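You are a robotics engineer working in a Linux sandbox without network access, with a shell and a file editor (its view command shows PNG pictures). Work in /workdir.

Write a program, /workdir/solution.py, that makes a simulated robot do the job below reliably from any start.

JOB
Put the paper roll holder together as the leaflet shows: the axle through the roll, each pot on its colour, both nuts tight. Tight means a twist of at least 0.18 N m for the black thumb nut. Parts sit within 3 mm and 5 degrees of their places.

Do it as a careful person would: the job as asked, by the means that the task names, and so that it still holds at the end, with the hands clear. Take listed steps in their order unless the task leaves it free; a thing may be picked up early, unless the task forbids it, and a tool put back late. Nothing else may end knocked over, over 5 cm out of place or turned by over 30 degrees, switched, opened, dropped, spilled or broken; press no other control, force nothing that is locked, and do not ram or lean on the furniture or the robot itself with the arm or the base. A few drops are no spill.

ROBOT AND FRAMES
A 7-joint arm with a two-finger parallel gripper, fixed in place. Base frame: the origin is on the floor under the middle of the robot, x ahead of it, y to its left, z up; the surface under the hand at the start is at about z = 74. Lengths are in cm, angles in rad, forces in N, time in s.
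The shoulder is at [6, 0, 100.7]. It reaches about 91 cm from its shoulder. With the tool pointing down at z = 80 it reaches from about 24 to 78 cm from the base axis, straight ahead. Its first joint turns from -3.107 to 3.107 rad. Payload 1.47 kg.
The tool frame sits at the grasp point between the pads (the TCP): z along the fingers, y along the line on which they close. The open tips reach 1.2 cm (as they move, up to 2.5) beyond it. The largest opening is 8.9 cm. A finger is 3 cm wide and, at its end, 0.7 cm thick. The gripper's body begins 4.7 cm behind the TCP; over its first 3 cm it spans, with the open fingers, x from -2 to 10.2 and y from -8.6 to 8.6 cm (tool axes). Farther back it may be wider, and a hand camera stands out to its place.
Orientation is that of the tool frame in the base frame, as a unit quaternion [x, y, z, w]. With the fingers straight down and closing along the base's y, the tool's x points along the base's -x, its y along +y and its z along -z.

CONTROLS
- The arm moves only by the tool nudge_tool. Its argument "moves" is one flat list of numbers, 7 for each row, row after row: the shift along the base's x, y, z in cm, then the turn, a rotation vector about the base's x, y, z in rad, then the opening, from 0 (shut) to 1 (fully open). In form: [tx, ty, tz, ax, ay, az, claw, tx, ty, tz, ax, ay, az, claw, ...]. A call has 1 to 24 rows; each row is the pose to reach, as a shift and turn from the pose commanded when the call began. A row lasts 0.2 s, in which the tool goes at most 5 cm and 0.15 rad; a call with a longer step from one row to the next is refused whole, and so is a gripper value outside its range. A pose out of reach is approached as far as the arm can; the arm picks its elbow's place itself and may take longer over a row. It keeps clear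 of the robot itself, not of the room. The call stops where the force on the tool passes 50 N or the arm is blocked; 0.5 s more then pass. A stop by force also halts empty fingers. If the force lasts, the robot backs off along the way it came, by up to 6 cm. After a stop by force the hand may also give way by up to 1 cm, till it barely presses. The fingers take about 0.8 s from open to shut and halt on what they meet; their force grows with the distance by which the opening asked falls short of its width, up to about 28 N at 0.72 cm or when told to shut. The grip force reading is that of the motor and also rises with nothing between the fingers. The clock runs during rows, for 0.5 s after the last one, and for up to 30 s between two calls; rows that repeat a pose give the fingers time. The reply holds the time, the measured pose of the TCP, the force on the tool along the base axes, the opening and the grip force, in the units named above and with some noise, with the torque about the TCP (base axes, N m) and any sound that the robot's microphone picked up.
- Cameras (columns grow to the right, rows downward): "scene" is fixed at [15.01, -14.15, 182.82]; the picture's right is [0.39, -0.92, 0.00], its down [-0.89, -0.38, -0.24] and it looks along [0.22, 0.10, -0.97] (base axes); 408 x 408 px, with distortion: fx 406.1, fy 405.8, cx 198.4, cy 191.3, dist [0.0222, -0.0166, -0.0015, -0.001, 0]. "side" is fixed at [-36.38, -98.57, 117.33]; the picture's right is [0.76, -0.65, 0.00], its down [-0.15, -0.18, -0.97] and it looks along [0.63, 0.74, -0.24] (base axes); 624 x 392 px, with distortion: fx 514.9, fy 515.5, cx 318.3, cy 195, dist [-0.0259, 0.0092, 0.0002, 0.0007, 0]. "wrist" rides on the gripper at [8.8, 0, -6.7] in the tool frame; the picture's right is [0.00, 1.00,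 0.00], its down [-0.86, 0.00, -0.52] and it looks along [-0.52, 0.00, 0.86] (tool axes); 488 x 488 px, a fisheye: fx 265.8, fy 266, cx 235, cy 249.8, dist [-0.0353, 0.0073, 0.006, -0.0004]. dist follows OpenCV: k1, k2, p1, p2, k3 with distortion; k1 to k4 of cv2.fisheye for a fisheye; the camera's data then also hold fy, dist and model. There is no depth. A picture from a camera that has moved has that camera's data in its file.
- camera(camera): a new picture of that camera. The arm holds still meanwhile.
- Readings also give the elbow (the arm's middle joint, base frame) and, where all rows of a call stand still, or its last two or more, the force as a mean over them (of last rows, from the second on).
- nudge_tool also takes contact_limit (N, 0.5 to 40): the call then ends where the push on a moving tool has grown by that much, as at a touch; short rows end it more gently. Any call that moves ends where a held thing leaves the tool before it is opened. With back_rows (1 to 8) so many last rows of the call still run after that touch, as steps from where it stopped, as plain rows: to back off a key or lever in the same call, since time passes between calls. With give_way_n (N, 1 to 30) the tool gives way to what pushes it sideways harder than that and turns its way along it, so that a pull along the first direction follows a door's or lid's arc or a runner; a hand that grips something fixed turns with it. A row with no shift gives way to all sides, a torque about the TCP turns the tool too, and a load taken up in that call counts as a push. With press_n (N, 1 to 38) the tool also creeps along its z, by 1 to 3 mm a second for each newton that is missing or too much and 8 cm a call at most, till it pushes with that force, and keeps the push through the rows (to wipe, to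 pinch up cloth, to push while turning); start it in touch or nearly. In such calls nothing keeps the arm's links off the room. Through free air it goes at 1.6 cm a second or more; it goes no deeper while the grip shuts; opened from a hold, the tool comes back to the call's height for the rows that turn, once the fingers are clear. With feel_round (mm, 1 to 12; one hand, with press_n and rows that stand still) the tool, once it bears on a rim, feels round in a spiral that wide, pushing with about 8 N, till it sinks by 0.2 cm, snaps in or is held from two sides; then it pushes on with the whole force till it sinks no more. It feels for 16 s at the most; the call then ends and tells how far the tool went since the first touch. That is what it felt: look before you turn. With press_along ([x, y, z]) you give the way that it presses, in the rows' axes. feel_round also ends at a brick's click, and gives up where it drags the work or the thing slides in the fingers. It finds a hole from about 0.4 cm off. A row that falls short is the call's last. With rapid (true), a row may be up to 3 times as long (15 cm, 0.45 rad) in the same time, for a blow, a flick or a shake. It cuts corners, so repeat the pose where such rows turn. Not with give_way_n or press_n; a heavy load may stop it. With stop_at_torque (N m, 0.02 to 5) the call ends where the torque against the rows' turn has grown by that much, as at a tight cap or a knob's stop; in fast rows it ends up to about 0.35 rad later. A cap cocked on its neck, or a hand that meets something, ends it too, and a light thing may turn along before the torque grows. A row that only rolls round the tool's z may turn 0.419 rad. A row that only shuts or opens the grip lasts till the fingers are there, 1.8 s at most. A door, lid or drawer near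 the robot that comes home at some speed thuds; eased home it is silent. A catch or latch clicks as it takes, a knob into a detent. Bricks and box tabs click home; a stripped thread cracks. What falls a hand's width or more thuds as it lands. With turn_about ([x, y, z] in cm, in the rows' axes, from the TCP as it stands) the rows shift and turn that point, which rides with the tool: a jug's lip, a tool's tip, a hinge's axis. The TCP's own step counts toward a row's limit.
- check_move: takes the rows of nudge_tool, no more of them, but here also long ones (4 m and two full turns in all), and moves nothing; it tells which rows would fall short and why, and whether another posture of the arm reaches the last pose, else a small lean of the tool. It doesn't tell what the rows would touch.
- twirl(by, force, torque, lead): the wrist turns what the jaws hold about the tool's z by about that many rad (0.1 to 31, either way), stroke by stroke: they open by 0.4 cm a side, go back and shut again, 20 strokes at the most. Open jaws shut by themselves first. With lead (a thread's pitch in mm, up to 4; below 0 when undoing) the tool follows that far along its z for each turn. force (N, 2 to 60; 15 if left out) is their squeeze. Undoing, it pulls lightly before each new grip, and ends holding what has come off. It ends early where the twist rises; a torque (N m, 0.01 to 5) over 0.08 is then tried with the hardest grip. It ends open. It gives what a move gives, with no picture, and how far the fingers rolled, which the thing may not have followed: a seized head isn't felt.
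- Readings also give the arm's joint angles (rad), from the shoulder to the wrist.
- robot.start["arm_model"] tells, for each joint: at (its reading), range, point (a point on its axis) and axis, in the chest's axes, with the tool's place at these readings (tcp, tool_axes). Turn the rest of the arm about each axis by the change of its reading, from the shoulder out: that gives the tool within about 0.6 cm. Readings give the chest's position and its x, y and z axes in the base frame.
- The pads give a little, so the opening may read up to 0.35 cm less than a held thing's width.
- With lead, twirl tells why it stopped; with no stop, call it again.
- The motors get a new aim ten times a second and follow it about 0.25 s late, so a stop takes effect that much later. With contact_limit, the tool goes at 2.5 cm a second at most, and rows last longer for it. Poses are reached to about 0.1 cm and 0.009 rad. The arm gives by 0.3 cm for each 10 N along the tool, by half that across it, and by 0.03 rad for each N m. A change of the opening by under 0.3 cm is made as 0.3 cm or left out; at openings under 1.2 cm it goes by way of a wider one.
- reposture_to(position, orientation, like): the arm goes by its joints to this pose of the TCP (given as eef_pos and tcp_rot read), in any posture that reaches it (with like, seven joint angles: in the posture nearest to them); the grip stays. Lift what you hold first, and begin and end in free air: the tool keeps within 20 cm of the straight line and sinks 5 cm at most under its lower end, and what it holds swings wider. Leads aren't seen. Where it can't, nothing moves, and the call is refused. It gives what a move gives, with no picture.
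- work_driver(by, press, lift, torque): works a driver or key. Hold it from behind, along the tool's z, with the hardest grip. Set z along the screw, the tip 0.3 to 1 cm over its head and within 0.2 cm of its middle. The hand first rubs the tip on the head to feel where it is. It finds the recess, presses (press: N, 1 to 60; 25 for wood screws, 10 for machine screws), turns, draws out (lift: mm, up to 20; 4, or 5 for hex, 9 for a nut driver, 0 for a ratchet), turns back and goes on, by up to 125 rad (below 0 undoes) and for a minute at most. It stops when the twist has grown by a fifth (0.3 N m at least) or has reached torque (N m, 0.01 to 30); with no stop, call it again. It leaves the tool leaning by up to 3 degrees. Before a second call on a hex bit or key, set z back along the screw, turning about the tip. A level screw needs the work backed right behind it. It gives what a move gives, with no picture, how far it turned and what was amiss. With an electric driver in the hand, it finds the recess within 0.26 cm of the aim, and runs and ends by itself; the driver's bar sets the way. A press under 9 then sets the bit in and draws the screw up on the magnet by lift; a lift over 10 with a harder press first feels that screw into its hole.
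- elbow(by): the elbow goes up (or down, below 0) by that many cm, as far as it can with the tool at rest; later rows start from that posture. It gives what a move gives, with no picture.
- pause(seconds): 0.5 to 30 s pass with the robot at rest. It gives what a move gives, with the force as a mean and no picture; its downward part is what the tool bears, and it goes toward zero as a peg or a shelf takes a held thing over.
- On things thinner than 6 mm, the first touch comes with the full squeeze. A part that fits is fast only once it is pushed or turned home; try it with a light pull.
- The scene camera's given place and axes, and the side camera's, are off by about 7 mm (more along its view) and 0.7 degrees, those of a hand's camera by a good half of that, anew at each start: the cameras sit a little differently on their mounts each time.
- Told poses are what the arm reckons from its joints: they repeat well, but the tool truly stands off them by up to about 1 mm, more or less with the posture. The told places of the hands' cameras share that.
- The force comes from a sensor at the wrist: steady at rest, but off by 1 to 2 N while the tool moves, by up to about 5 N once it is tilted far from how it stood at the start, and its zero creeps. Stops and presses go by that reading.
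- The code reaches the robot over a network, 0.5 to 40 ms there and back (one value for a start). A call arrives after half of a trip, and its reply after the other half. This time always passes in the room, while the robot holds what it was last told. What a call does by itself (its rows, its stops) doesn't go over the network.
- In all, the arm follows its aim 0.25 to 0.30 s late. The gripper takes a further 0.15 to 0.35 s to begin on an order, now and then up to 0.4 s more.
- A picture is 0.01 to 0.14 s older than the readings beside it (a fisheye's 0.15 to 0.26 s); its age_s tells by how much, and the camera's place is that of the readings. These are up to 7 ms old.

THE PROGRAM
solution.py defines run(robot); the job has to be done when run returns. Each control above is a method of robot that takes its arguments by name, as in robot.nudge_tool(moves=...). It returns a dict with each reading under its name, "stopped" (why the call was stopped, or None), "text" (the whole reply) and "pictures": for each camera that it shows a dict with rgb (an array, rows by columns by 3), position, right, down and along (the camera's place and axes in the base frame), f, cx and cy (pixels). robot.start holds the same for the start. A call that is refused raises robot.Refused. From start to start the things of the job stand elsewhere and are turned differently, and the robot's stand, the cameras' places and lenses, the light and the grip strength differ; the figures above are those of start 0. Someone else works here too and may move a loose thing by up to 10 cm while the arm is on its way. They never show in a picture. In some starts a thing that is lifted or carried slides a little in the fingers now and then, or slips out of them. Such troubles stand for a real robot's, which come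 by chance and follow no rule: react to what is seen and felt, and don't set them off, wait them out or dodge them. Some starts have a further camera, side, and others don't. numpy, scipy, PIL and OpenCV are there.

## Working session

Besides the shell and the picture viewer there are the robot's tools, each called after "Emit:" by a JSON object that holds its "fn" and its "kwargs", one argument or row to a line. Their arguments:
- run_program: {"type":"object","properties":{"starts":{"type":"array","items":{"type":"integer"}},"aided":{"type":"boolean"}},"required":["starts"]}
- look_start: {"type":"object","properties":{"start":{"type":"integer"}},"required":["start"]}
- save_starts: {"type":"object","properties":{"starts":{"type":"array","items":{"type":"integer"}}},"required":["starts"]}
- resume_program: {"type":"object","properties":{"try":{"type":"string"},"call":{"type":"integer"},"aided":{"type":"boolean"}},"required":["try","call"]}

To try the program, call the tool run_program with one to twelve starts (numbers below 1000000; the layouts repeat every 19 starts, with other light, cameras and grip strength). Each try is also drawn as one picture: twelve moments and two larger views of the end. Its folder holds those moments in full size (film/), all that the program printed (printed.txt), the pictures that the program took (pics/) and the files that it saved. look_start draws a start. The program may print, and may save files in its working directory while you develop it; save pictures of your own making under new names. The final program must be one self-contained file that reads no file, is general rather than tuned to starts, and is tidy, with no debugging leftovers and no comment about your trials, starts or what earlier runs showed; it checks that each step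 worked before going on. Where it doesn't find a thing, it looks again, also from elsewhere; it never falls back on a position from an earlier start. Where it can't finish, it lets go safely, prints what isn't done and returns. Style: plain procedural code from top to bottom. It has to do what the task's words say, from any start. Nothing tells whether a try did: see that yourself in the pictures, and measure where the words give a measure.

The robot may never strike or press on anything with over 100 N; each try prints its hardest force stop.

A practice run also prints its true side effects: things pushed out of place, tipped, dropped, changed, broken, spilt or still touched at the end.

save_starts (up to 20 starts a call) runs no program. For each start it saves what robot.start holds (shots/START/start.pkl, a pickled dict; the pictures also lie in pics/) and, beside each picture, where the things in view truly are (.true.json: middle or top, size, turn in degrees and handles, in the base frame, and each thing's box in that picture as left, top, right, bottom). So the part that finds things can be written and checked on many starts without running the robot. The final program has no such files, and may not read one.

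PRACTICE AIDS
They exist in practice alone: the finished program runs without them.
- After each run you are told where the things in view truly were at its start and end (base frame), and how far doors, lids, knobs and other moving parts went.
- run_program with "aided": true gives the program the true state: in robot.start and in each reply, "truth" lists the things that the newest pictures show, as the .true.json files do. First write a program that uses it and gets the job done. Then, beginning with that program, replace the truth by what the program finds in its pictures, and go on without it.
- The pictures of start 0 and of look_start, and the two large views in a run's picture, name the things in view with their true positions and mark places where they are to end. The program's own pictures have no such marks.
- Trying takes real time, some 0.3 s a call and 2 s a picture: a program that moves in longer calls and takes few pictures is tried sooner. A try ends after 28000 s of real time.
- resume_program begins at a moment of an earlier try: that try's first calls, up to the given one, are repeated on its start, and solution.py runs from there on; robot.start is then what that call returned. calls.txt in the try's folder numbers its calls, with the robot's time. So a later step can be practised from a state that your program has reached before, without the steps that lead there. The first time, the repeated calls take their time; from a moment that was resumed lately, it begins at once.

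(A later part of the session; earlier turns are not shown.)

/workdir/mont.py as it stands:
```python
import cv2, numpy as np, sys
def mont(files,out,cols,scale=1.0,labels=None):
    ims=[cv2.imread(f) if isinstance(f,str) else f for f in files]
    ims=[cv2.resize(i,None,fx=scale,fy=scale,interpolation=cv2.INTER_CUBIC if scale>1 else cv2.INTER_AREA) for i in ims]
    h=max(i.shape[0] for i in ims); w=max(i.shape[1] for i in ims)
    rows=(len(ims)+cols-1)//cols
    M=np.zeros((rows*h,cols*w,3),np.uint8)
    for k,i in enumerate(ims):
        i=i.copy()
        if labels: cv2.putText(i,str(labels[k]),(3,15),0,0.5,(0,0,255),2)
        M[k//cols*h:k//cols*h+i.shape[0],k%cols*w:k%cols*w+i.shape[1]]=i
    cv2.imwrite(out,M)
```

```bash
cd /workdir; cat src/s4_*.py; cat src/s5_*.py
```

```text
# ---------------------------------------------------------------- finding things

LEVEL = (3, 3, 0.01, 0.001, 0.001, 0.3)     # doubts for a fit: the thing lies flat at a known height,
FLAT = (3, 3, 0.5, 0.001, 0.001, 0.3)       # at some height,
FREE = (3, 3, 1.0, 0.5, 0.5, 0.5)           # or it may lie in any way
GOOD = 0.48                                 # the share of its edges that a thing must show


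def level_at(points):
    """The height of the table, or of the board that lies on it, under each point."""
    levels = np.full(len(points), state["table"])
    for name in SUPPORTS:
        if name in places:
            local = carry(inverse(places[name]), points)
            levels[(abs(local[:, :2]) < MODELS[name]["corners"].max(axis=0)[:2]).all(axis=1)] = places[name][2, 3]
    return levels


def rests(name):
    """The usual ways in which a thing lies on a surface at z = 0, each with the turn after which it repeats."""
    on_side, on_face = turn(PI / 2 * X), turn(PI / 2 * Y)
    return {
        "base": [(shift(z=BASE_THICK), 2 * PI)],
        "board": [(shift(z=BOARD_THICK), PI)],
        "leaflet": [(shift(), 2 * PI)],
        "pot": [(shift(z=POT_HEIGHT / 2), 0), (shift(z=POT_RADIUS) @ on_side, PI)],
        "cheek": [(shift(z=CHEEK_HEIGHT / 2 - BOARD_SLOT_DEPTH), PI),
                  (shift(z=CHEEK_THICK / 2) @ on_face, PI), (shift(z=CHEEK_WIDTH / 2) @ on_side, PI)],
        "roll": [(shift(z=ROLL_RADIUS - 0.6), PI), (shift(z=ROLL_RADIUS), PI)],
        "axle": [(shift(z=AXLE_RADIUS + 1), PI), (shift(z=AXLE_RADIUS), PI)],
        "bar": [(shift(z=BAR_THICK / 2 + 0.8), PI), (shift(z=BAR_THICK / 2), PI)],
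        "nut": [(shift(z=NUT_HEIGHT / 2), 0), (shift(z=NUT_RADIUS) @ on_side, PI)],
    }[kind_of(name)]


def probes(name, rest):
    """Groups of points round a resting thing, each with a paint and a weight: above 0 where it should show."""
    model = MODELS[name]
    cloud = carry(rest, model["cloud"])
    cloud = cloud[np.random.default_rng(0).permutation(len(cloud))[:30]]
    corners = carry(rest, model["corners"])
    middle, half = (corners.max(axis=0) + corners.min(axis=0)) / 2, np.ptp(corners, axis=0) / 2
    inside = middle + (cloud - middle) * (1 - np.clip(half / 4, 0.3, 1.0) / half)
    footprint = corners[ConvexHull(corners[:, :2]).vertices, :2]
    border = np.vstack([edge((*a, 0), (*b, 0), out, out, 0.2) for a, b, out in sides(footprint)])
    border = border[np.linspace(0, len(border), 24, endpoint=False).astype(int)]
    outline = border[:, :3] + Z * middle[2]
    outside = outline + 1.2 * border[:, 6:9]
    if name == "leaflet":
        inside, outside = [cloud + (cloud - cloud.mean(axis=0)) * share for share in (-0.1, 0.15)]
    groups = [(inside, model["paint"], 1.0), (outside, model["paint"], -0.7)]
    if name == "base":
        groups += [(carry(rest, np.c_[circle(1.2, x, RECESS_Y, 4), np.full(4, -0.5)]), colour, 0.5)
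                   for colour, x in RECESS_X.items()]
    if kind_of(name) == "nut":
        groups += [(outline, "edge", 0.7), (outside, "edge", -0.5)]
    if name == "axle":
        groups = [(inside, "wood", 0.5), (outline, "edge", 1.0), (outside, "edge", -0.5)]
    return middle, half, groups


def paint_at(views, paint, points, least=False):
    """The paint at points: its mean, or its least, over the pictures that show them."""
    values, seen = [], []
    for view in views:
        pixels = project(view, points)
        values.append(sample(view["paints"][paint], pixels))
        seen.append(sample(view["free"], pixels) > 0.5)
    values, seen = np.array(values), np.array(seen)
    if least:
        return np.where(seen.any(axis=0), np.where(seen, values, 1).min(axis=0), 0.4)
    return ((values * seen).sum(axis=0) + 0.06) / (seen.sum(axis=0) + 0.2)


def taken(name, points):
    """Which points lie in another known thing."""
    result = np.zeros(len(points), bool)
    for other, pose in places.items():
        if other != name and (other in SUPPORTS) == (name in SUPPORTS) and {name, other} != {"axle", "roll"}:
            result |= distance_to(other, pose, points) < (6 if name in SUPPORTS else 0.3)
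    return result


def sweep(name, views, centre, radius, count):
    """The resting poses within radius of a centre that best match the paints in the pictures."""
    model, found = MODELS[name], []
    for rest, period in rests(name):
        middle, half, groups = probes(name, rest)
        steps = np.clip(half[:2] / 3, 0.4, 2.0)
        grid = np.stack(np.meshgrid(*[np.arange(-radius, radius, step) for step in steps], 0), axis=-1).reshape(-1, 3)
        grid = grid[length(grid) < radius]
        for yaw in np.arange(0, period + 1e-6, np.clip(1.6 * steps.min() / half[:2].max(), 0.05, PI / 6)):
            if name == "leaflet" and np.cos(yaw - bearing(shift(*centre))) < 0.6:
                continue
            spin = turn(yaw * Z)
            spots = carry(spin, grid) + centre
            spots[:, 2] = state["table"] if name in SUPPORTS + ["leaflet"] else level_at(spots)
            tests = spots[:, None] + carry(spin, groups[0][0][:3])
            spots = spots[paint_at(views, model["paint"], tests).mean(axis=1) > (0.12 if name in NUTS else 0.4)]
            spots = spots[~taken(name, spots + middle)]
            if len(spots):
                score = sum(weight * paint_at(views, paint, spots[:, None] + carry(spin, points),
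                                              weight < 0).mean(axis=1) for points, paint, weight in groups)
                for _ in range(count):
                    best = score.argmax()
                    found.append((score[best], shift(*spots[best]) @ spin @ rest))
                    score[length(spots - spots[best]) < 2.5] = -9
    poses = []
    for score, pose in sorted(found, key=lambda entry: -entry[0]):
        if score > 0.1 and len(poses) < count and all(gap(pose, other) > 0.6 * model["radius"] + 1 for other in poses):
            poses.append(pose)
    return poses


def other_ways(name, pose):
    """Poses at the same place from which to try again: the thing's rests, and leaning ones."""
    kind, at = kind_of(name), shift(*pose[:3, 3])
    if kind in ("pot", "nut"):
        return [at] + [at @ turn(yaw * Z) @ turn(lean * X) for lean, turns in ((PI / 2, 4), (PI / 4, 6))
                       for yaw in np.arange(turns) * (PI if lean > 1 else 2 * PI) / turns]
    if kind == "cheek":
        return [at @ turn(yaw * Z) @ turn(lean * Y) @ turn(roll * X) for yaw in np.arange(8) * PI / 4
                for lean in (0, 0.5, 1.1) for roll in (0, PI / 2) if lean or yaw < PI]
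    if kind in ("roll", "axle", "bar"):
        return [pose @ turn(pitch * Y) @ turn(roll * X) for pitch in (-0.3, -0.12, 0.12, 0.3)
                for roll in ((0, PI / 4, PI / 2, -PI / 4) if kind == "bar" else (0,))]
    return []


def flips(name):
    """Half turns that leave a thing's outline almost as it was."""
    return {"pot": [turn(PI * X)], "cheek": [turn(PI * axis) for axis in (X, Y, Z)]}.get(kind_of(name), [])


def clearest(views, name, pose):
    """The three nearest pictures that show a thing."""
    points = carry(pose, MODELS[name]["cloud"][::5])
    worth = [in_sight(view, points, [name]).mean() * pixels_per_cm(view, pose) for view in views]
    return [views[index] for index in np.argsort(worth)[::-1][:3]]


def best_fit(name, starts, views, doubt, rough, frame=np.eye(4)):
    """The best of the fits from several starts, with its share and merit."""
    fits = [fit(name, start, views, doubt, rough, frame) for start in starts]
    fits = [pose for pose in fits if not taken(name, pose[None, :3, 3])[0]]
    return max([(pose, *agreement(name, pose, views)) for pose in fits], key=lambda entry: entry[2],
               default=(None, 0.0, -np.inf))


def settled(name, pose):
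    """The pose tipped into the nearest way of lying flat."""
    up, axis = pose[2, :3], round_axis(name)
    ups = [X, Y, Z, -X, -Y, -Z] if axis is None else [axis, -axis, unit(up - (up @ axis) * axis)]
    up = pose[:3, :3] @ max(ups, key=lambda direction: direction @ up)
    return moved(pose, 0, unit(np.cross(up, Z)) * np.arccos(min(up[2], 1)))


def polish(name, starts, views, doubt, rough):
    """The best fit from the starts, tried again flipped and a little aside in case it took one edge for another."""
    best = best_fit(name, starts, views, doubt, rough)
    changes = [way * size * np.eye(6)[index] for index, size in enumerate((0.3, 0.3, 0.3, 0.2, 0.2))
               for way in (-1, 1) if doubt[index] > size]
    for rough in () if best[0] is None else (0.7, 0) if doubt == FREE else (0,):
        ways = [moved(best[0] @ flip, change[:3], change[3:])
                for flip in [np.eye(4)] + flips(name) for change in [np.zeros(6)] + changes]
        best = max(best, best_fit(name, ways, views, doubt, rough), key=lambda entry: entry[2])
    return best


def rather(plain, other, margin):
    """The plainer of two fits, unless the other is clearly better."""
    return other if other[1] > plain[1] + margin and other[2] > plain[2] else plain


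def flat_fit(name, guess, views, rough):
    """The best fit of a thing lying flat, at the height of one of its rests if that does about as well."""
    flat = polish(name, [settled(name, guess)], views, FLAT, rough)
    if flat[0] is None:
        return flat
    corners, starts = MODELS[name]["corners"], []
    for rest, _ in rests(name):
        rise = level_at(flat[0][None, :3, 3])[0] + rest[2, 3] - flat[0][2, 3]
        if abs(rise) < 0.6 and abs(np.ptp(corners @ rest[2, :3]) - np.ptp(corners @ flat[0][2, :3])) < 0.2:
            starts.append(moved(flat[0], rise * Z))
    return rather(polish(name, starts, views, LEVEL, 0), flat, 0.12)


def refine(name, guess, views, enough=0.8, rough=1.2):
    """The pose, share and merit of a thing near a guess; with less than enough, other ways to lie are tried."""
    views = clearest(views, name, guess)
    if name in SUPPORTS + ["leaflet"]:
        starts = [guess @ shift(*aside) for aside in ((0, 0), (-3, 0), (3, 0), (0, -3), (0, 3))]
        return best_fit(name, starts, views, LEVEL, 2 * rough)
    flat = flat_fit(name, guess, views, rough)
    if flat[1] >= enough:
        return flat
    free = polish(name, [guess] + other_ways(name, guess), views, FREE, rough)
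    if free[0] is None:
        return flat
    flat = max(flat, flat_fit(name, free[0], views, 0), key=lambda entry: entry[2])
    return rather(flat, free, 0.06 if abs(free[0] - settled(name, free[0])).max() > 0.12 else 0.2)


def afloat(name, pose):
    """How far a thing is above whatever it could lie on."""
    points = carry(pose, MODELS[name]["cloud"])
    return (points[:, 2] - level_at(points)).min()


def search(name, views, centre, radius, wanted=1):
    """The likeliest poses of a thing within radius of a centre, the best first."""
    starts = sweep(name, views, centre, radius, wanted + (8 if name in NUTS + ["axle"] else 2))
    found = [refine(name, start, views, 0) for start in starts]
    if sum(share > 0.75 for _, share, _ in found) < wanted:
        found[:wanted + 1] = [refine(name, start, views) for start in starts[:wanted + 1]]
    found = [(share - 0.3 * (name in NUTS and abs(afloat(name, pose)) > 0.4)
              - 0.2 * sum(gap(pose, miss) < 2 for miss in state["misses"]), pose)
             for pose, share, _ in found if share > 0.35]
    poses = []
    for _, pose in sorted(found, key=lambda entry: -entry[0]):
        if all(gap(pose, other) > 1.5 for other in poses):
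            poses.append(pose)
    return poses


# ---------------------------------------------------------------- looking

def viewpoint(target, yaw, tilt, distance):
    """The tool pose at which the hand camera looks at a point from a distance."""
    return shift(*target) @ tool_down(yaw, tilt) @ shift(*-carry(state["eye"], distance * Z))


def look_down(angles, reach=50):
    """Pictures from high above the table, at these bearings."""
    views = []
    for angle in angles:
        spot = carry(shift(*SHOULDER[:2], state["table"]) @ turn(angle * Z), reach * X)
        if travel(viewpoint(spot, angle, 0.54, 47)):
            views.append(take_view())
    return views


def look_at(target, count=2, distance=20, but=(), side=0 * Z):
    """Close pictures of a point from different sides, or from as near as can be to a given side."""
    options = list(product(np.arange(12) * PI / 6, (0.0, 0.35, 0.7, -0.3), (0, 9)))
    poses = np.array([viewpoint(target, yaw, tilt, distance + more) for yaw, tilt, more in options])
    eyes = (poses @ state["eye"])[:, :3, 3]
    costs = np.array([0.6 * abs(tilt) + 0.15 * more for _, tilt, more in options])
    costs += [0 if unhidden(eye, np.array([target]), places, but)[0] else 3 for eye in eyes]
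    costs -= 6 * unit(eyes - target) @ side
    views = []
    for _ in range(count):
        total = costs + [0.25 * length(turn_of(pose @ inverse(state["aim"]))) for pose in poses]
        for view in views:
            total += 3 * ramp(length(unit(eyes - target) - unit(camera_of(view)[:3, 3] - target)), 0.8, 0)
        free = (pose for pose in poses[total.argsort()] if room_at(pose) > 2.5 and posture_for(pose) is not None)
        if any(travel(pose) for pose in islice(free, 4)):
            views.append(take_view())
    return views


def set_place(name, pose):
    """Enters where a thing is, a round one with its y axis level; what is mounted on the base goes with that."""
    axis = round_axis(name)
    if axis is not None:
        pose = pose @ turn(np.arctan2(-pose[2, 1], pose[2, :3] @ np.cross(axis, Y)) * axis)
    if name == "base":
        places.update({part: pose @ inverse(places[name]) @ places[part] for part in state["mounted"]})
    places[name] = pose


def recheck(name, views):
    """Measures a thing's place on its level again; tells whether it shows about where it was thought to be."""
    doubt = (0.3, 0.3, 0.003, 0.001, 0.001, 0.015)
    pose, share, _ = max([best_fit(name, [places[name]], views, doubt, rough) for rough in (0, 1.0)],
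                         key=lambda entry: entry[2])
    if share > GOOD - 0.08:
        set_place(name, pose)
    return share > GOOD - 0.08


def depth_of_mouth(name, pose, views):
    """How much a lying pot's upper end looks like a mouth, which darkens towards the eye; a bottom does the opposite."""
    disc = np.c_[np.vstack([circle(radius, corners=16) for radius in (0.6, 1.2, 1.8)]), np.full(48, POT_HEIGHT / 2)]
    total = 0.0
    for view in views:
        sight = unit(carry(inverse(pose), camera_of(view)[:3, 3]) - POT_HEIGHT / 2 * Z)
        seen = disc[in_sight(view, carry(pose, disc), [name])]
        if sight[2] > 0.25 and len(seen) > 20:
            light = sample(view["image"], project(view, carry(pose, seen))).max(axis=1)
            total -= sight[2] * np.polyfit(seen[:, :2] @ unit(sight[:2]), np.log(light), 1)[0]
    return total


def right_way_round(name, pose, views):
    """The pose of a lying pot, after a look at each of its ends."""
    for side in (-1, 1):
        views = views + look_at(carry(pose, side * POT_HEIGHT / 2 * Z), 1, 18, [name], side * pose[:3, 2])
    pose = max(pose, pose @ flips(name)[0], key=lambda way: depth_of_mouth(name, way, views))
    return fit(name, pose, views, (0.1, 0.1, 0.05, 0.01, 0.01, 0.03), 0)


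def measure(name, guess):
    """Takes close pictures round a guess and enters the poses of the thing and its neighbours, if it is there."""
    spot = guess[:3, 3]
    views = look_at(spot, 2, max(20, 10 + 1.2 * MODELS[name]["radius"]), [name])
    if not views:
        return False
    for other in list(places):
        near = distance_to(other, places[other], spot[None])[0] < 8
        if near and other not in [name, "leaflet"] + state["mounted"]:
            recheck(other, views)
    best = refine(name, guess, views)
    if best[1] < 0.7:
        best = max([best] + [refine(name, start, views) for start in sweep(name, views, spot, 3, 1)],
                   key=lambda entry: entry[2])
    seated = [places["base"] @ seat for seat in seats(name) if gap(places["base"] @ seat, guess) < 0.5]
    best = rather(best_fit(name, seated, views, (0.1, 0.1, 0.03, 0.003, 0.003, 0.01), 0), best, 0.08)
    if best[1] > GOOD:
        lying = name in POTS and abs(best[0][2, 2]) < 0.6
        set_place(name, right_way_round(name, best[0], views) if lying else best[0])
        if name in ("roll", "axle", "bar") and "roll board" in places:
            state["homes"].setdefault(name, inverse(places["roll board"]) @ best[0])
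    return best[1] > GOOD


def locate(name):
    """Measures where a thing lies; if it is not where it was, looks for it nearby and then all over the table."""
    if name in places and measure(name, places[name]):
        return
    spots = [places[other][:3, 3] for other in [name] + SUPPORTS[::-1] if other in places]
    if name not in SUPPORTS:
        places.pop(name, None)
    for spot in spots:
        views = look_at(spot, 3, 32)
        if views and any(measure(name, guess) for guess in search(name, views, spot, 32)[:2]):
            return
    views = look_down(bearing(places["base"]) + np.linspace(-1.05, 1.05, 7), 58)
    if not (views and any(measure(name, guess) for guess in search(name, views, places["base"][:3, 3], 80)[:3])):
        raise Stuck("the %s is not to be seen" % name)


def find_base():
    """Finds the base from high above; gives the pictures of the table round it."""
    start = bearing(state["aim"])
    for aside in (0, -0.9, 0.9, -1.8, 1.8):
        views = look_down([start + aside], 45)
        for guess in sweep("base", views, SHOULDER, 85, 1) if views else []:
            places["base"] = guess
            side = 1 if start + aside < bearing(guess) else -1
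            views += look_down(bearing(guess) + side * np.linspace(-0.72, 0.72, 5))
            calibrate(views, 3)
            if agreement("base", places["base"], views)[0] > 0.6:
                return views
            places.clear()
            state.update(mount=np.eye(4), table=TABLE)
    raise Stuck("the base is not to be seen")


def touch_base():
    """The height of the base's top, felt with the shut finger tips."""
    spot = places["base"][:3, 3]
    pose = shift(*spot) @ shift(z=tip_reach(0)) @ tool_down(bearing(places["base"]) + PI / 2)
    set_opening(0)
    height = spot[2]
    if travel(moved(pose, 4 * Z)):
        if not move(moved(pose, 0.7 * Z), 0.6, contact_limit=4) and move(moved(pose, -0.7 * Z), 0.08, contact_limit=3):
            state["reading"] = state["robot"].pause(seconds=0.5)
            height = tool_pose()[2, 3] - tip_reach(0) + TIP_GIVE
        move_by(6 * Z)
    set_opening(FULL_OPENING)
    return height


def enter(names, views, radius):
    """Searches the pictures for things of one sort and enters those that show."""
    for name, pose in zip(names, search(names[0], views, places["base"][:3, 3], radius, len(names))):
        set_place(name, pose)


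def survey():
    """Finds the base, sets the camera right by it, and enters roughly where all else is."""
    views = find_base()
    enter(["leaflet"], views, 45)
    if "leaflet" not in places:
        enter(["leaflet"], views + look_down(bearing(places["base"]) + np.array([-0.25, 0.25]), 64), 55)
    close = look_at(places["base"][:3, 3], 3, 28)
    calibrate(views + close, 1)
    places["base"][2, 3] = touch_base()
    calibrate(views + close, 0, 0.01)
    state["calibrated"] = True
    for name in ("bar", "roll"):
        enter([name], views, 70)
        if name not in places:
            locate(name)
    middle = shift(*between(places["bar"], places["roll"], 0.5)[:2, 3], state["table"])
    for name in ("roll board", "axle"):
        guess = middle @ turn(heading(places["bar"][:3, 0]) * Z) @ rests(name)[0][0]
        pose = refine(name, moved(guess, BOARD_THICK * Z * (name == "axle")), views, 0)[0]
        if pose is not None:
            set_place(name, pose)
    enter(["parts board"], views, 70)
    if "parts board" in places:
        views = views[1:] + look_at(places["parts board"][:3, 3], 3, 32)
        recheck("parts board", views)
    for names in [[name] for name in POTS] + [CHEEKS, NUTS]:
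        enter(names, views, 70)
    state["holes"] = [places[name] for name in CHEEKS if name in places]
```

```bash
cd /workdir; cat src/s6_*.py; cat src/hooks.py
```

```text
# ---------------------------------------------------------------- taking hold and putting down
# A grip is a thing's pose in the tool frame. A goal is a thing's pose together with the
# step that leads from there back to where its straight way in begins.

PLAY = 0.5          # the gap between an open finger and the thing
STAND_OFF = 6.0     # how far back the hand begins and ends its way to a grip
MOST_LEAN = 1.1


@lru_cache(maxsize=None)
def grips(name):
    """The ways to hold a thing, the plainest first: grip, width between the pads, cost."""
    every, few = sorted(range(-11, 13), key=abs), (0, 1, -1, 2, -2)
    corners = [(x, 1.95) for x in (0.6, -0.6, 1.1, -1.1)]
    # Cost, width, quarter turns about the thing's z, pitches in 15 degree steps, and the point
    # of the thing that is gripped with its x and z between the pads.
    rows = {
        "pot": [(0, 2 * POT_RADIUS, (0,), every, 0.8 * Z, [(0, 0.3), (0, 1.1)]),
                (0.6, 2 * POT_RADIUS, (0,), every[9:], -1.0 * Z, [(0, 0.8), (0, 1.6)])],
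        "cheek": [(0, CHEEK_THICK, (1, 3), every, 1.0 * Z, [(0, 0), (0, 1.4)]),
                  (0.8, CHEEK_WIDTH, (0, 2), every, 2.0 * Z, [(0, 0.5), (0, 1.85)] + corners)],
        "roll": [(0, 2 * ROLL_RADIUS, (0,), few, 1.5 * X, [(0, 0.6), (0, 1.4)])],
        "axle": [(0, 2 * AXLE_RADIUS, (0,), (2,), -2.6 * X, [(0, 1.6)]),
                 (2, 2 * AXLE_RADIUS, (0,), (0, 1), -2.6 * X, [(0, 1.2), (0, 2.0), (0.8, 2.1)])],
        "bar": [(0, BAR_WIDTH, (0,), few, 2 * X, [(0, 1.5), (0, 2.15)])],
        "nut": [(0, 2 * NUT_RADIUS, (0,), every[:13], 0 * Z, [(0, 2.1), (0, 1.6)] + corners)],
    }[kind_of(name)]
    result = []
    for cost, width, quarters, pitches, point, spots in rows:
        for quarter, pitch, (rank, (x, z)) in product(quarters, pitches, enumerate(spots)):
            grip = shift(x, 0, z) @ inverse(shift(*point) @ tool_down(quarter * PI / 2, pitch * PI / 12))
            if distance_to(name, grip, hand_cloud(width + 2 * PLAY)).min() > 0.35:
                result.append((grip, width, cost + 0.04 * abs(pitch) + 0.25 * rank))
    return result


def holds(name, goals, grip, facing=None):
    """The tool poses that give a grip on a thing at any of the goals, and a rough cost of each."""
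    poses = np.array([pose for pose, _ in goals])
    tools = (poses[:, None] @ symmetries(name) @ inverse(grip)).reshape(-1, 4, 4)
    lean, roll = np.arccos(np.clip(-tools[:, 2, 2], -1, 1)), abs(tools[:, 2, 1])
    costs = lean + 2 * roll - 0.1 * (tools[:, :2, 0] * unit(tools[:, :2, 3] - SHOULDER[:2])).sum(axis=1) + 0.1
    if facing is not None:
        costs += 1.5 * length(tools[:, :3, 0] - facing)
    return tools, np.where((lean < MOST_LEAN) & (roll < 0.55), costs, np.inf)


def strain(name, tool, width, lead):
    """What it costs that the hand has little room at a tool pose and on its ways; infinite if it has none."""
    ends = [tool, tool @ shift(z=-STAND_OFF), moved(tool, lead)]
    hand = hand_cloud(width + 2 * PLAY)
    if not all(within_reach(pose) for pose in ends):
        return np.inf
    if clearance(carry(tool, np.vstack([hand, hand_parts(round(width, 1))[0]])), [name]) < 0.15:
        return np.inf
    way = [tool @ shift(z=-0.8), tool @ shift(z=-3), moved(tool, lead / 2)] + ends[1:]
    room = clearance(np.vstack([carry(pose, hand) for pose in way]), [name])
    if room < 0.2 or any(posture_for(pose) is None for pose in ends):
        return np.inf
    return 2.5 * max(0.0, 0.7 - room)


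def best_hold(name, goals, grip, width, limit=np.inf, facing=None):
    """The cheapest tool pose below a limit for a grip at any of the goals: cost, pose and the goal's index."""
    tools, costs = holds(name, goals, grip, facing)
    best = (limit, None, None)
    for index in costs.argsort():
        if costs[index] >= best[0]:
            break
        which = index // len(symmetries(name))
        cost = costs[index] + strain(name, tools[index], width, goals[which][1])
        if cost < best[0] - 1e-6:
            best = (cost, tools[index], which)
    return best


def plan(name, pose, goals, choices):
    """The best grip that suits both a thing's pose and one of the goals: grip, width, tool pose, goal's index."""
    start = [(pose, 5 * Z)]
    least = [[holds(name, ends, grip)[1].min() for ends in (start, goals)] for grip, _, _ in choices]
    best, bound = None, np.inf
    for (grip, width, cost), (take, put) in sorted(zip(choices, least), key=lambda pair: pair[0][2] + sum(pair[1])):
        if cost + take + put >= bound:
            break
        take, tool, _ = best_hold(name, start, grip, width, bound - cost - put)
        if tool is not None:
            put, end, which = best_hold(name, goals, grip, width, bound - cost - take)
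            if end is not None:
                best, bound = (grip, width, tool, which), cost + take + put
    return best


def goals_on(anchor, goals):
    """Goals that are given in another thing's frame, in the robot's frame."""
    return [(places[anchor] @ pose, places[anchor][:3, :3] @ lead) for pose, lead in goals]


def load():
    """The name of the thing between the fingers."""
    return next(iter(held))


def holding():
    return bool(held) and state["reading"]["opening"] > 0.6 * state["width"]


def regauge(view):
    """Measures how the load sits in the fingers; it may have slid in them."""
    name, tool = load(), view["tool"]
    pose = tool @ state["grip"]
    starts = [moved(pose, 0.15 * tool[:3, :3] @ aside) for aside in (0 * X, X, Y, Z, -X, -Y, -Z)]
    same = best_fit(name, starts, [view], (0.15, 0.15, 0.15, 0.003, 0.015, 0.003), 0, tool)
    grip = inverse(tool) @ same[0] if same[1] > 0.7 else state["grip"]
    if same[1] < 0.8:
        starts = [tool @ moved(inverse(tool) @ moved(pose, -fall * Z), 0, spin * Y)
                  for fall in np.arange(0, 3, 0.35) for spin in np.arange(-3, 4) * 0.11]
        slid = best_fit(name, starts, [view], (1, 0.1, 1, 0.003, 0.3, 0.003), 0.3, tool)
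        pads = carry(tool, hand_parts(round(state["width"], 1))[0])
        if rather(same, slid, 0.2) is slid and slid[1] > GOOD and distance_to(name, slid[0], pads).min() < 0.25:
            grip = state["grip"] = inverse(tool) @ slid[0]
    held.update({part: grip @ inverse(held[name]) @ held[part] for part in held})


def pick(name, grip, width, tool):
    """Takes a thing, after a last look at it, and lifts it clear."""
    set_opening(width + 2 * PLAY)
    if not travel(tool @ shift(z=-STAND_OFF)):
        raise Stuck("there is no way to the %s" % name)
    before = places[name]
    pose, share, _ = best_fit(name, [before], [take_view()], (0.1, 0.1, 0.003, 0.001, 0.001, 0.003), 0)
    if share < 0.3 or gap(pose, before) > 0.35:
        raise Stuck("the %s has moved" % name)
    tool = pose @ inverse(before) @ tool
    if move(tool @ shift(z=-4)) or move(tool, 0.5, contact_limit=6):
        raise Stuck("the hand met something on its way to the %s" % name)
    if not -0.7 < set_opening(0) - width < 0.35:
        set_opening(width + 2 * PLAY)
        if name in NUTS:
            state["misses"].append(places.pop(name))
        raise Stuck("the fingers missed the %s" % name)
    state.update(grip=grip, width=width, origin=tool)
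    held[name] = grip
    del places[name]
    if name == "roll":
        held["axle"] = inverse(tool) @ pose @ inverse(before) @ places.pop("axle")
    if move_by(2 * Z, 0.7) or move_by(2 * Z) or not holding():
        raise Stuck("the %s did not come up" % name)
    regauge(take_view())


def bring(anchor, goals, facing=None):
    """Carries the load to where its way in begins and looks there; gives the tool's pose at the goal."""
    for visit in range(4):
        ends = goals_on(anchor, goals)
        _, tool, which = best_hold(load(), ends, held[load()], state["width"], facing=facing)
        if tool is None:
            break
        hover = moved(tool, ends[which][1])
        near = gap(hover, state["aim"]) < 1.2 and length(turn_of(hover @ inverse(state["aim"]))) < 0.06
        arrived = not move(hover, 1.0) if near else travel(hover)
        if not (arrived and holding()):
            break
        if near and visit:
            return tool
        view = take_view()
        regauge(view)
        if not recheck(anchor, [view]) and anchor in ("base", "roll"):
            if "roll" in held:
                break
            locate(anchor)
        goals, facing = [goals[which]], tool[:3, 0]
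    raise Stuck("the %s did not get to its place" % load())


def lower(tool, depth):
    """Lowers the load until it bears; gives how much too high it then is."""
    if not move(moved(tool, (depth + 0.5) * Z), 0.5, contact_limit=5):
        move(moved(tool, -0.3 * Z), 0.2, contact_limit=5)
    if not holding():
        raise Stuck("the %s slipped out" % load())
    return tool_pose()[2, 3] - tool[2, 3]


def release():
    """Lets the load go where it is and draws the hand back."""
    for name in list(held):
        set_place(name, state["aim"] @ held.pop(name))
    set_opening(state["width"] + 2 * PLAY)
    move(state["aim"] @ shift(z=-STAND_OFF), 1.5)


def free_spots(name):
    """Two flat places with room for a thing, as an anchor and a pose on it; near the robot if possible."""
    spots = [("base", shift(x, -3)) for x in (0, -4, 4)]
    spots += [("parts board", shift(x, y)) for x in (-9, -3, 3, 9) for y in (-7, 0, 7) if "parts board" in places]
    rated = []
    for anchor, spot in spots:
        pose = places[anchor] @ spot @ shift(z=1.5)
        rooms = [distance_to(other, places[other], pose[None, :3, 3])[0]
                 for other in places if other not in SUPPORTS + [name]]
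        room = min(rooms + [gap(pose, hole) - 1 for hole in state["holes"]], default=20) - MODELS[name]["radius"]
        if room > 1 or kind_of(name) in ("roll", "axle", "bar"):
            rated.append((min(room, 7) - 0.15 * abs(length((pose[:3, 3] - SHOULDER)[:2]) - 45), anchor, spot))
    return [entry[1:] for entry in sorted(rated, key=lambda entry: -entry[0])[:2]]


def stops(name, spot):
    """Goals at which a thing can be left on a flat spot; a nut that is let go a little tipped falls flat."""
    if name in NUTS:
        ways = [turn(tip * X) for tip in (0, PI / 12, PI / 6)]
    else:
        ways = [rest @ flip for rest, _ in rests(name) for flip in [np.eye(4)] + flips(name)]
        ways = [way for way in ways if way[2, 2] > -0.5]
    result = []
    for way, yaw in product(ways, np.arange(12) * PI / 6):
        pose = turn(yaw * Z) @ way
        height = 0.05 - carry(pose, MODELS[name]["corners"])[:, 2].min() + 0.3 * (name in NUTS)
        result.append((spot @ moved(pose, height * Z), 3 * Z))
    return result


def parking(name):
    """Where a thing can be left for a while, as anchors with goals; a long one goes back to its own rest."""
    homes = [("roll board", [(state["homes"][name], 4 * Z)])] if name in state["homes"] else []
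    return homes + [(anchor, stops(name, spot)) for anchor, spot in free_spots(name)]


def put_down(anchor, goals):
    lower(bring(anchor, goals), 0.3)
    release()


def rearrange(name, goals, choices):
    """Lays a thing down elsewhere in such a way that it can be taken to one of its goals from there."""
    for anchor, ends in parking(name):
        for _ in range(min(len(ends), 14)):
            way = plan(name, places[name], goals_on(anchor, ends), grips(name))
            if way is None:
                break
            if name in NUTS or plan(name, places[anchor] @ ends[way[3]][0], goals, choices):
                pick(name, *way[:3])
                return put_down(anchor, ends if name in NUTS else [ends[way[3]]])
            del ends[way[3]]
    raise Stuck("there is no room to take hold of the %s" % name)


def free_hand():
    """After a mishap: puts the load down, or notes where it fell, and draws the hand back."""
    if holding():
        for anchor, ends in parking(load()):
            with suppress(Stuck):
                if holding():
                    return put_down(anchor, ends)
    if holding():
        travel(moved(state["origin"], 4 * Z))
        move_by(-30 * Z, 0.5, contact_limit=4)
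        return release()
    for name in list(held):
        pose = state["aim"] @ held.pop(name)
        pose[2, 3] = level_at(pose[None, :3, 3])[0] + rests(name)[-1][0][2, 3]
        set_place(name, pose)
        set_opening(state["width"] + 2 * PLAY)
    if room_at(state["aim"]) < 2:
        move(state["aim"] @ shift(z=-STAND_OFF), 1.5)


np.set_printoptions(precision=2,suppress=True,linewidth=200)
import pickle,time as _time,traceback as _tb
LOG=open('log.txt','w'); _n=[0,0]; _T={}
def log(*a):
    LOG.write('[%d t%.0f c%.0f] '%(_n[1],state['reading']['time'],_time.process_time())+' '.join(str(x) for x in a)+'\n'); LOG.flush()
def desc(p): return '%s yaw%.1f tilt%.1f'%(p[:3,3],np.degrees(heading(p[:3,0])),np.degrees(np.arccos(np.clip(p[2,2],-1,1))))
def tdesc(t): return '%s hd%.0f lean%.0f'%(t[:3,3],np.degrees(heading(t[:3,0])),np.degrees(np.arccos(-t[2,2].clip(-1,1))))
_KEY={'base':'holder base','leaflet':'leaflet','bar':'guide bar','roll':'drawing','axle':'axle','board':'board','cheek':'cheek','nut':'nut'}
def terr(n,p):
    T=[t for t in state.get('truth') or [] if (n.split()[0]+' crayon' if 'pot' in n else _KEY[kind_of(n)]) in t['name']]
    if not T: return ''
    t=min(T,key=lambda t:length(np.array(t['centre'])-p[:3,3]))
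    return 'ERR%s y%s t%s'%(p[:3,3]-t['centre'],t['yaw'],t['tilt'])
_command=command
def command(control,aim,**a):
    s=_command(control,aim,**a); _n[1]+=1; r=state['reading']
    LOG.write('   . %d %s %s t%.0f %s F%s M%s w%.2f j%.2f %s\n'%(_n[1],control,{k:v for k,v in a.items() if k not in('moves','position','like','orientation')} or '',r['time'],np.array(r['eef_pos']),np.array(r['contact_force']),np.array(r['moment']),r['opening'],r['joint angles'][6],(r['stopped'] or '')+(' || '+r['text'].split('chest axes')[-1][55:600].replace('\n',' | ') if control=='twirl' or 'feel_round' in a or 'sound' in r['text'] or 'microphone' in r['text'] else ''))); LOG.flush(); return s
def take_view():
    state["reading"] = state["robot"].pause(seconds=0.5)
    r=state["robot"].camera(camera="wrist"); _n[1]+=2
    d=dict(state['reading']); d.update(r); d.update(places=dict(places),held=dict(held),state={k:(list(v) if isinstance(v,list) else v) for k,v in state.items() if k not in('robot','reading','truth')},mount=state['mount'],table=state['table'],calibrated=state['calibrated'])
    pickle.dump(d,open('v%03d.pkl'%_n[0],'wb')); LOG.write('   . %d view v%03d\n'%(_n[1],_n[0])); _n[0]+=1
    state['truth']=r.get('truth')
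    return make_view(r["pictures"]["wrist"], tool_pose(), state["reading"]["opening"])
def _wrap(name,after=None,before=None):
    f=globals()[name]
    def g(*a,**k):
        if before: before(*a,**k)
        r=f(*a,**k)
        if after: after(r,*a,**k)
        return r
    globals()[name]=g
def _snap(tag):
    pickle.dump(dict(places=dict(places),held=dict(held),state={k:v for k,v in state.items() if k not in('robot','reading','truth')}),open('state%04d.pkl'%_n[1],'wb')); log('==== STEP',tag)
_last={}
_wrap('refine',lambda r,n,*a,**k:_last.update(share=r[1]))
_wrap('survey',lambda r:[log('survey',n,desc(p)) for n,p in places.items()])
_wrap('measure',lambda r,n,g:log('measure',n,r,'%.2f'%_last.get('share',0),*((desc(places[n]),terr(n,places[n])) if r else (desc(g),))))
_wrap('recheck',lambda r,n,v:log(' recheck',n,r,desc(places[n]),terr(n,places[n])) if n in('base','roll') or not r else 0)
_wrap('regauge',lambda r,v:log(' regauge',load(),held[load()][:3,3],terr(load(),v['tool']@held[load()])))
_wrap('pick',None,lambda n,g,w,t:log('pick',n,w,g[:3,3],tdesc(t)))
_wrap('bring',lambda r,*a,**k:log('brought',load(),tdesc(r)))
_wrap('lower',lambda r,*a:log('lower short %.2f'%r))
_wrap('sink',lambda r,*a:log('sink',r))
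_wrap('travel',lambda r,g:0 if r else log(' travel failed',tdesc(g)))
_wrap('axle_in',lambda r,roll,*a:log('axle_in',None if r is None else ((inverse(roll)@r)[:3,3],terr('axle',r))))
_wrap('free_turn',lambda r,*a:log('free_turn',r[1:]))
for _f in ('rearrange','free_hand','release','inspect','feed_axle','push_axle','screw_down'): _wrap(_f,None,lambda *a,_f=_f:log(_f,*a[:1]))
for _f in ('mount','mount_roll','mount_nut'): _wrap(_f,lambda r,n:log('DONE',n) if r else 0,_snap)
_print=print
class Abort(Exception): pass
def print(*a):
    log('PRINT',*a); _print(*a)
    if a[0]=='Setback:':
        _T[str(a[1])]=_T.get(str(a[1]),0)+1
        if _T[str(a[1])]>=3 or sum(_T.values())>=7: raise Abort()
def _limit(n):
    _T2[n]=_T2.get(n,0)+1
    if _T2[n]>7 or state['reading']['time']>LIMIT: raise Abort()
_T2={}; LIMIT=1400
for _f in ('mount','mount_roll','mount_nut'): _wrap(_f,None,_limit)
_wrap('rather',lambda r,a,b,m:log('  slid? %.2f %.2f'%(a[1],b[1])) if m==0.2 and held and sys._getframe(2).f_code.co_name=='regauge' else 0)
import sys
_run=run
def run(robot):
    try: _run(robot)
    except Abort: log('ABORT'); _print('ABORT')
    except Exception: log(_tb.format_exc()); raise
```

```bash
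cd /workdir; cat src/s7_*.py; cat dev.py; cat ed.py
```

```text
# ---------------------------------------------------------------- the steps of the leaflet
# Each step looks at how its part lies, does the next thing that is needed, and tells
# whether it found the part finished.

# How far above its seat a part is brought, and how deep its seat is from there.
WAYS_IN = {"pot": (0, RECESS_DEPTH), "cheek": (0, SLOT_DEPTH), "roll": (0, NOTCH_DEPTH + 0.4),
           "bar": (0.65, STUD_HEIGHT - WASHER - 0.65), "nut": (NUT_TRAVEL, 0.32)}
SAG = CORE_RADIUS - AXLE_RADIUS


def seats(name):
    """The free places on the base where a part belongs."""
    kind = kind_of(name)
    axle = CHEEK_HEIGHT - SLOT_DEPTH - NOTCH_DEPTH + AXLE_RADIUS
    poses = {
        "pot": [shift(x, RECESS_Y, POT_HEIGHT / 2 - RECESS_DEPTH) for colour, x in RECESS_X.items() if colour in name],
        "cheek": [turn(half * Z) @ shift(-SLOT_X, 0, CHEEK_HEIGHT / 2 - SLOT_DEPTH) for half in (0, PI)],
        "axle": [shift(z=axle)],
        "roll": [shift(z=axle - SAG)],
        "bar": [shift(0, STUD_Y, WASHER + BAR_THICK / 2)],
        "nut": [shift(x, STUD_Y, WASHER + BAR_THICK + NUT_HEIGHT / 2) for x in (-STUD_X, STUD_X)],
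    }.get(kind, [])
    twins = [places[other] for other in state["mounted"] if kind_of(other) == kind]
    return [pose for pose in poses if all(gap(places["base"] @ pose, twin) > 2 for twin in twins)]


def goals_for(name):
    above, depth = WAYS_IN[kind_of(name)]
    return [(moved(seat, above * Z), (depth + 2.5) * Z) for seat in seats(name)]


def seat_under(name, within=(0.3, 0.3, 0.3)):
    """The seat in which a part sits, true within so much along the base's axes; None if it sits in none."""
    pose = inverse(places["base"]) @ places[name]
    for seat in seats(name):
        twist = min(length(turn_of(inverse(seat @ way) @ pose)) for way in symmetries(name))
        if twist < 0.16 and length((pose - seat)[:3, 3] / within) < 1:
            return seat
    return None


def take(name, anchor, goals, choices):
    """Picks a part up in a grip that suits a goal. If there is none, it only lays it down better and tells so."""
    ends = goals_on(anchor, goals)
    way = plan(name, places[name], ends, choices)
    if way is None:
        rearrange(name, ends, choices)
    else:
        pick(name, *way[:3])
    return way is not None


def sink(tool, within=0.3):
    """Lowers the load into its seat and feels round for that if it bears too soon; else lifts it again."""
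    hover, depth = state["aim"], WAYS_IN[kind_of(load())][1]
    if within < lower(tool, depth) < depth + 0.4:
        follow([state["aim"]] * 3, press_n=12, feel_round=3, press_along=[0, 0, -1])
    if holding() and tool_pose()[2, 3] - tool[2, 3] < within:
        return True
    move_by((hover - state["aim"])[2, 3] * Z, 0.5)
    return False


def mount(name):
    """Sets a pot, a cheek or the bar into its seat."""
    locate(name)
    if seat_under(name) is not None:
        return True
    if take(name, "base", goals_for(name), grips(name)):
        if not any(sink(bring("base", goals_for(name))) for _ in range(3)):
            raise Stuck("the %s does not go into its seat" % name)
        release()
    return False


def axle_in(roll, views, reach):
    """The axle's pose in a roll, by the ends that stick out; None if none shows."""
    starts = [moved(roll @ shift(x), -SAG * Z) for x in np.arange(-reach, reach + 0.1, 0.3)]
    pose, _, merit = best_fit("axle", starts, views, (1, 0.1, 0.1, 0.001, 0.003, 0.003), 0, roll)
    return pose if merit > 2 else None


def axle_offset():
    """How far along the roll the axle's middle is from the roll's; infinite unless it lies in the core."""
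    pose = inverse(places["roll"]) @ places["axle"]
    return pose[0, 3] if length(pose[1:3, 3]) < 0.7 and abs(pose[0, 0]) > 0.99 else np.inf


def find_axle():
    """Measures where the axle is, in the roll or outside it."""
    if "axle" not in places or state["threaded"]:
        views = []
        for side in (-1, 1):
            views += look_at(carry(places["roll"], side * AXLE_LENGTH / 2 * X), 1, 18, ["axle"])
        recheck("roll", views)
        pose = axle_in(places["roll"], views, 12)
        if pose is not None:
            return set_place("axle", pose)
    state["threaded"] = False
    return locate("axle")


def feed_axle():
    """Leads the axle half way into the roll."""
    goals = [(turn(half * Z) @ shift(0.2 - ROLL_LENGTH / 2), -14.2 * np.cos(half) * X) for half in (0, PI)]
    if not take("axle", "roll", goals, grips("axle")):
        return False
    for y, z in ((0, 0), (0, 0.2), (0, -0.2), (0.2, 0), (-0.2, 0), (0, 0.4), (0, -0.4)):
        tool = bring("roll", goals)
        hover, roll = state["aim"], places["roll"]
        aside = roll[:3, :3] @ (0, y, z)
        stopped = move(moved(hover, aside)) or move(moved(between(hover, tool, 0.27), aside), 0.3, contact_limit=2.5)
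        if not stopped and recheck("roll", [take_view()]) and gap(roll, places["roll"]) < 0.5:
            if not move(tool, 0.8, contact_limit=4):
                state["threaded"] = True
                release()
                return True
        if not holding():
            break
        move(hover, 1.0)
    raise Stuck("the axle does not go into the roll")


def push_axle():
    """Pushes the axle to the middle of the roll with a corner of the shut fingers."""
    offset = axle_offset()
    end = places["roll"] @ turn((offset > 0) * PI * Z) @ shift(-AXLE_LENGTH / 2, 0, -SAG - 0.1)
    lead = -(abs(offset) + 1.5) * end[:3, 0]
    for pitch, way in product((0, 0.25, 0.5), (1, -1)):
        tool = end @ tool_down((way < 0) * PI, way * pitch) @ shift(-1.5 * way, 0, -tip_reach(0))
        if strain("axle", tool, 0, lead) < np.inf:
            set_opening(0)
            if travel(moved(tool, lead + 4 * Z)) and not move(moved(tool, lead), 0.5, contact_limit=5):
                move(tool, 0.5, contact_limit=5)
                move_by(0.6 * unit(lead))
                places["axle"] = moved(places["axle"], abs(offset) * end[:3, 0])
                state["threaded"] = True
                move_by(6 * Z)
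                return
    raise Stuck("there is no way to push the axle in")


def hang_roll():
    """Lowers the held roll so that the axle's ends go into the cheeks, and slides it to the middle."""
    for _ in range(3):
        tool = bring("base", goals_for("roll"))
        view = take_view()
        axle = axle_in(view["tool"] @ held["roll"], [view], 1.2)
        if axle is not None:
            held["axle"] = inverse(view["tool"]) @ axle
        offset = (inverse(places["base"]) @ tool @ held["axle"])[0, 3]
        if abs(offset) > 0.75:
            break
        aside = np.clip(offset, -0.5, 0.5) * places["base"][:3, 0]
        if not move_by(-aside) and sink(moved(tool, -aside)):
            move_by(SAG * Z)
            move_by(aside, 0.15, contact_limit=4)
            move_by(-SAG * Z, 0.1, contact_limit=3)
            state["hangs"] += 1
            return release()
    raise Stuck("the axle does not go into the cheeks")


def mount_roll(name):
    """Puts the axle through the roll and hangs both in the cheeks, the roll in the middle."""
    locate(name)
    if seat_under(name, (1.2, 0.35, 0.35)) is None:
        find_axle()
    else:
        set_place("axle", places["base"] @ seats("axle")[0])
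        if abs(axle_offset()) < 0.1 + 0.15 * state["hangs"]:
            state["mounted"].append("axle")
            return True
    offset = abs(axle_offset())
    if offset < 0.55 or seat_under("axle") is not None:
        if take(name, "base", goals_for(name), grips(name)):
            hang_roll()
    elif offset < ROLL_LENGTH / 2 + 1 or feed_axle():
        push_axle()
    return False


def free_turn(spot):
    """The tool's pose over a spot with the last joint at zero, and the widest free range of that joint."""
    tool = shift(*spot) @ tool_down(bearing(shift(*spot)))
    joints = posture_for(tool)
    if joints is None:
        raise Stuck("a stud is out of reach")
    tool = tool @ turn(-joints[6] * Z)
    hand = hand_cloud(2 * NUT_RADIUS + 2 * PLAY)
    widest, angles = [0.0], []
    for angle in np.linspace(-2.7, 2.7, 28):
        free = clearance(carry(tool @ turn(angle * Z), hand), NUTS + ["base", "bar"]) > 0.5
        angles = angles + [angle] if free else []
        widest = max(widest, angles, key=len)
    return tool, widest[0], widest[-1]


def roll_to(angle, **options):
    """Turns the tool about its own axis until the last joint has an angle; gives the turn and why it stopped."""
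    start, before = state["aim"], state["reading"]["joint angles"][6]
    steps = np.linspace(0, angle - before, int(abs(angle - before) / 0.38) + 2)[1:]
    stopped = follow([start @ turn(step * Z) for step in steps], **options)
    return state["reading"]["joint angles"][6] - before, stopped


def start_nut(name):
    """Sets the held nut on a stud and turns it until its thread holds against a light pull."""
    goals = goals_for(name)
    which = best_hold(name, goals_on("base", goals), held[name], state["width"])[2] or 0
    for _ in range(3):
        tool, first, last = free_turn(carry(places["base"] @ goals[which][0], 1.5 * Z))
        tool = bring("base", [goals[which]], (tool @ turn(first * Z))[:3, 0])
        if tool[2, 2] > -0.997 or abs(held[name][0, 3]) > 0.3:
            break
        hover, unloaded = state["aim"], state["reading"]["contact_force"][2]
        if sink(tool, 0.2):
            roll_to(last, stop_at_torque=0.12)
            for _ in range(9):
                move_by(0.05 * Z)
                if state["reading"]["contact_force"][2] < unloaded - 2:
                    move_by(-0.08 * Z)
                    return set_place(name, state["aim"] @ held.pop(name))
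            move_by((hover - state["aim"])[2, 3] * Z, 0.5)
    raise Stuck("the %s does not catch the thread" % name)


def screw_down(name):
    """Runs the nut between the fingers down its stud, stroke by stroke, and tightens it."""
    _, first, last = free_turn(state["aim"][:3, 3] - NUT_TRAVEL * Z)
    turned, total, stopped = 0.0, 0.0, None
    while not stopped and total < 3 * PI * NUT_TRAVEL / NUT_PITCH:
        set_opening(2 * NUT_RADIUS + 2 * PLAY)
        move_by(-turned * NUT_PITCH / (2 * PI) * Z, contact_limit=3)
        if roll_to(first)[1] or set_opening(0) < NUT_RADIUS:
            break
        turned, stopped = roll_to(last, stop_at_torque=0.12)
        total += max(turned, 1)
    for torque in (0.27, 0.22, 0.19) if stopped else ():
        set_opening(2 * NUT_RADIUS + 2 * PLAY)
        roll_to((first + last) / 2)
        command("twirl", None, by=1.2, lead=10 * NUT_PITCH, torque=torque)
        if "torque asked for" in state["reading"]["text"]:
            state["tight"].append(name)
            break
    set_opening(2 * NUT_RADIUS + 2 * PLAY)
    move_by(STAND_OFF * Z, 1.5)


def mount_nut(name):
    """Screws a nut onto a stud until it is tight."""
    locate(name)
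    if name in state["tight"] and seat_under(name) is not None:
        return True
    straight = grips(name)[:1]
    seat = seat_under(name, (0.5, 0.5, NUT_TRAVEL + 0.1))
    if seat is not None:
        height = straight[0][0][2, 3] + places[name][2, 3]
        tool, first, last = free_turn([*(places["base"] @ seat)[:2, 3], height])
        tool = tool @ turn((first + last) / 2 * Z)
        set_opening(2 * NUT_RADIUS + 2 * PLAY)
        if not travel(moved(tool, STAND_OFF * Z)) or move(tool, 0.5, contact_limit=5):
            raise Stuck("there is no way to the %s" % name)
    elif take(name, "base", goals_for(name), straight):
        start_nut(name)
    else:
        return False
    screw_down(name)
    return False


def work(names, step):
    """Repeats a step on each of some parts until it is finished; after a mishap the next part has its turn."""
    queue = [name for name in names if name not in state["mounted"]]
    queue.sort(key=lambda name: places[name][2, 2] if name in places else 2)
    for _ in range(10 + 5 * len(queue)):
        if not queue:
            return
        try:
            if step(queue[0]):
                state["mounted"].append(queue.pop(0))
        except (Stuck, state["robot"].Refused) as trouble:
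            print("Setback:", trouble)
            free_hand()
            locate("base")
            queue.append(queue.pop(0))
    if queue:
        raise Stuck("giving up on the " + " and the ".join(queue))


def inspect():
    """Looks the work over, and strikes from the mounted parts those that no longer show where they were."""
    views = look_at(places["base"][:3, 3], 3, 30)
    recheck("base", views)
    for name in [name for name in state["mounted"] if name != "axle"]:
        if best_fit(name, [places[name]], views, (0.1, 0.1, 0.1, 0.01, 0.01, 0.01), 0)[1] < 0.35:
            state["mounted"].remove(name)
    if "roll" not in state["mounted"]:
        state["mounted"].remove("axle")


def run(robot):
    begin(robot)
    parts = POTS + CHEEKS + ["axle", "roll", "bar"] + NUTS
    try:
        survey()
        for last in (False, True):
            work(POTS, mount)
            work(CHEEKS, mount)
            work(["roll"], mount_roll)
            work(["bar"], mount)
            work(NUTS, mount_nut)
            if not last:
                inspect()
    except (Stuck, robot.Refused) as trouble:
        print("Stopped:", trouble)
        free_hand()
    move(lifted(state["aim"], 20, 8))
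    missing = [name for name in parts if name not in state["mounted"]]
    print("Not done: " + ", ".join(missing) if missing else "The paper roll holder is put together.")
import sys,pickle,glob,json,time,os
from mont import mont
for f in sorted(glob.glob('/workdir/src/s[1-9]_*.py')): exec(compile(open(f).read(),f,'exec'))
np.set_printoptions(precision=2,suppress=True,linewidth=200)
def fake(s):
    class R: start=pickle.load(open(f'/workdir/shots/{s%19}/start.pkl','rb'))
    places.clear(); held.clear(); begin(R); return R.start['truth'] if 'truth' in R.start else None
def truth(s):
    d={}
    for f in sorted(glob.glob(f'/workdir/shots/{s%19}/pics/*.true.json')):
        for t in json.load(open(f))['things']: d[(t['name'],tuple(t['centre']))]=t
    return list(d.values())
def lv(f):
    r=pickle.load(open(f,'rb')); state['reading']=r; v=make_view(r['pictures']['wrist'],tool_pose(),r['opening']); v['rgb']=r['pictures']['wrist']['rgb']; v['file']=f; return v
def draw(v,names=None,s=1,crop=None,poses=None):
    im=cv2.resize(v['rgb'][...,::-1],None,fx=s,fy=s,interpolation=cv2.INTER_CUBIC); K=poses or known_in(v); U=[]
    for n in names or K:
        e,uv,nn=edges_in(v,n,K[n],False); U.append(uv)
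        for u in (uv+.5)*s-.5: cv2.circle(im,(int(round(u[0])),int(round(u[1]))),0 if s<2 else 1,(255,0,255),-1)
    if crop:
        U=np.vstack(U) if sum(map(len,U)) else np.array([[244,244]]); c=(U.min(0)+U.max(0))/2*s; im=cv2.getRectSubPix(im,(crop,crop),(round(c[0]),round(c[1])))
    return im
def desc(p): return '%s yaw%.1f tilt%.1f'%(p[:3,3],np.degrees(heading(p[:3,0])),np.degrees(np.arccos(np.clip(p[2,2],-1,1))))
def at(run,n,more=()):
    """state as at view n of a run; gives the views"""
    V=[]
    for k in list(more)+[n]:
        d=pickle.load(open(f'/workdir/runs/{run}/v{k:03d}.pkl','rb')); state.update({a:(list(b) if isinstance(b,list) else b) for a,b in d['state'].items()})
        places.clear(); places.update(d['places']); held.clear(); held.update(d['held']); v=lv(f'/workdir/runs/{run}/v{k:03d}.pkl'); v['truth']=d.get('truth'); V.append(v)
    return V if more else V[0]
def tru(v,key): return [(t['centre'],t['yaw'],t['tilt']) for t in v['truth'] if key in t['name']]
def raw(v,s=1): return cv2.resize(v['rgb'][...,::-1],None,fx=s,fy=s,interpolation=cv2.INTER_CUBIC)
def sub(f,*pairs):
    s=open('/workdir/src/'+f).read()
    for a,b in pairs:
        assert s.count(a)==1,(f,a,s.count(a))
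        s=s.replace(a,b)
    open('/workdir/src/'+f,'w').write(s)
```

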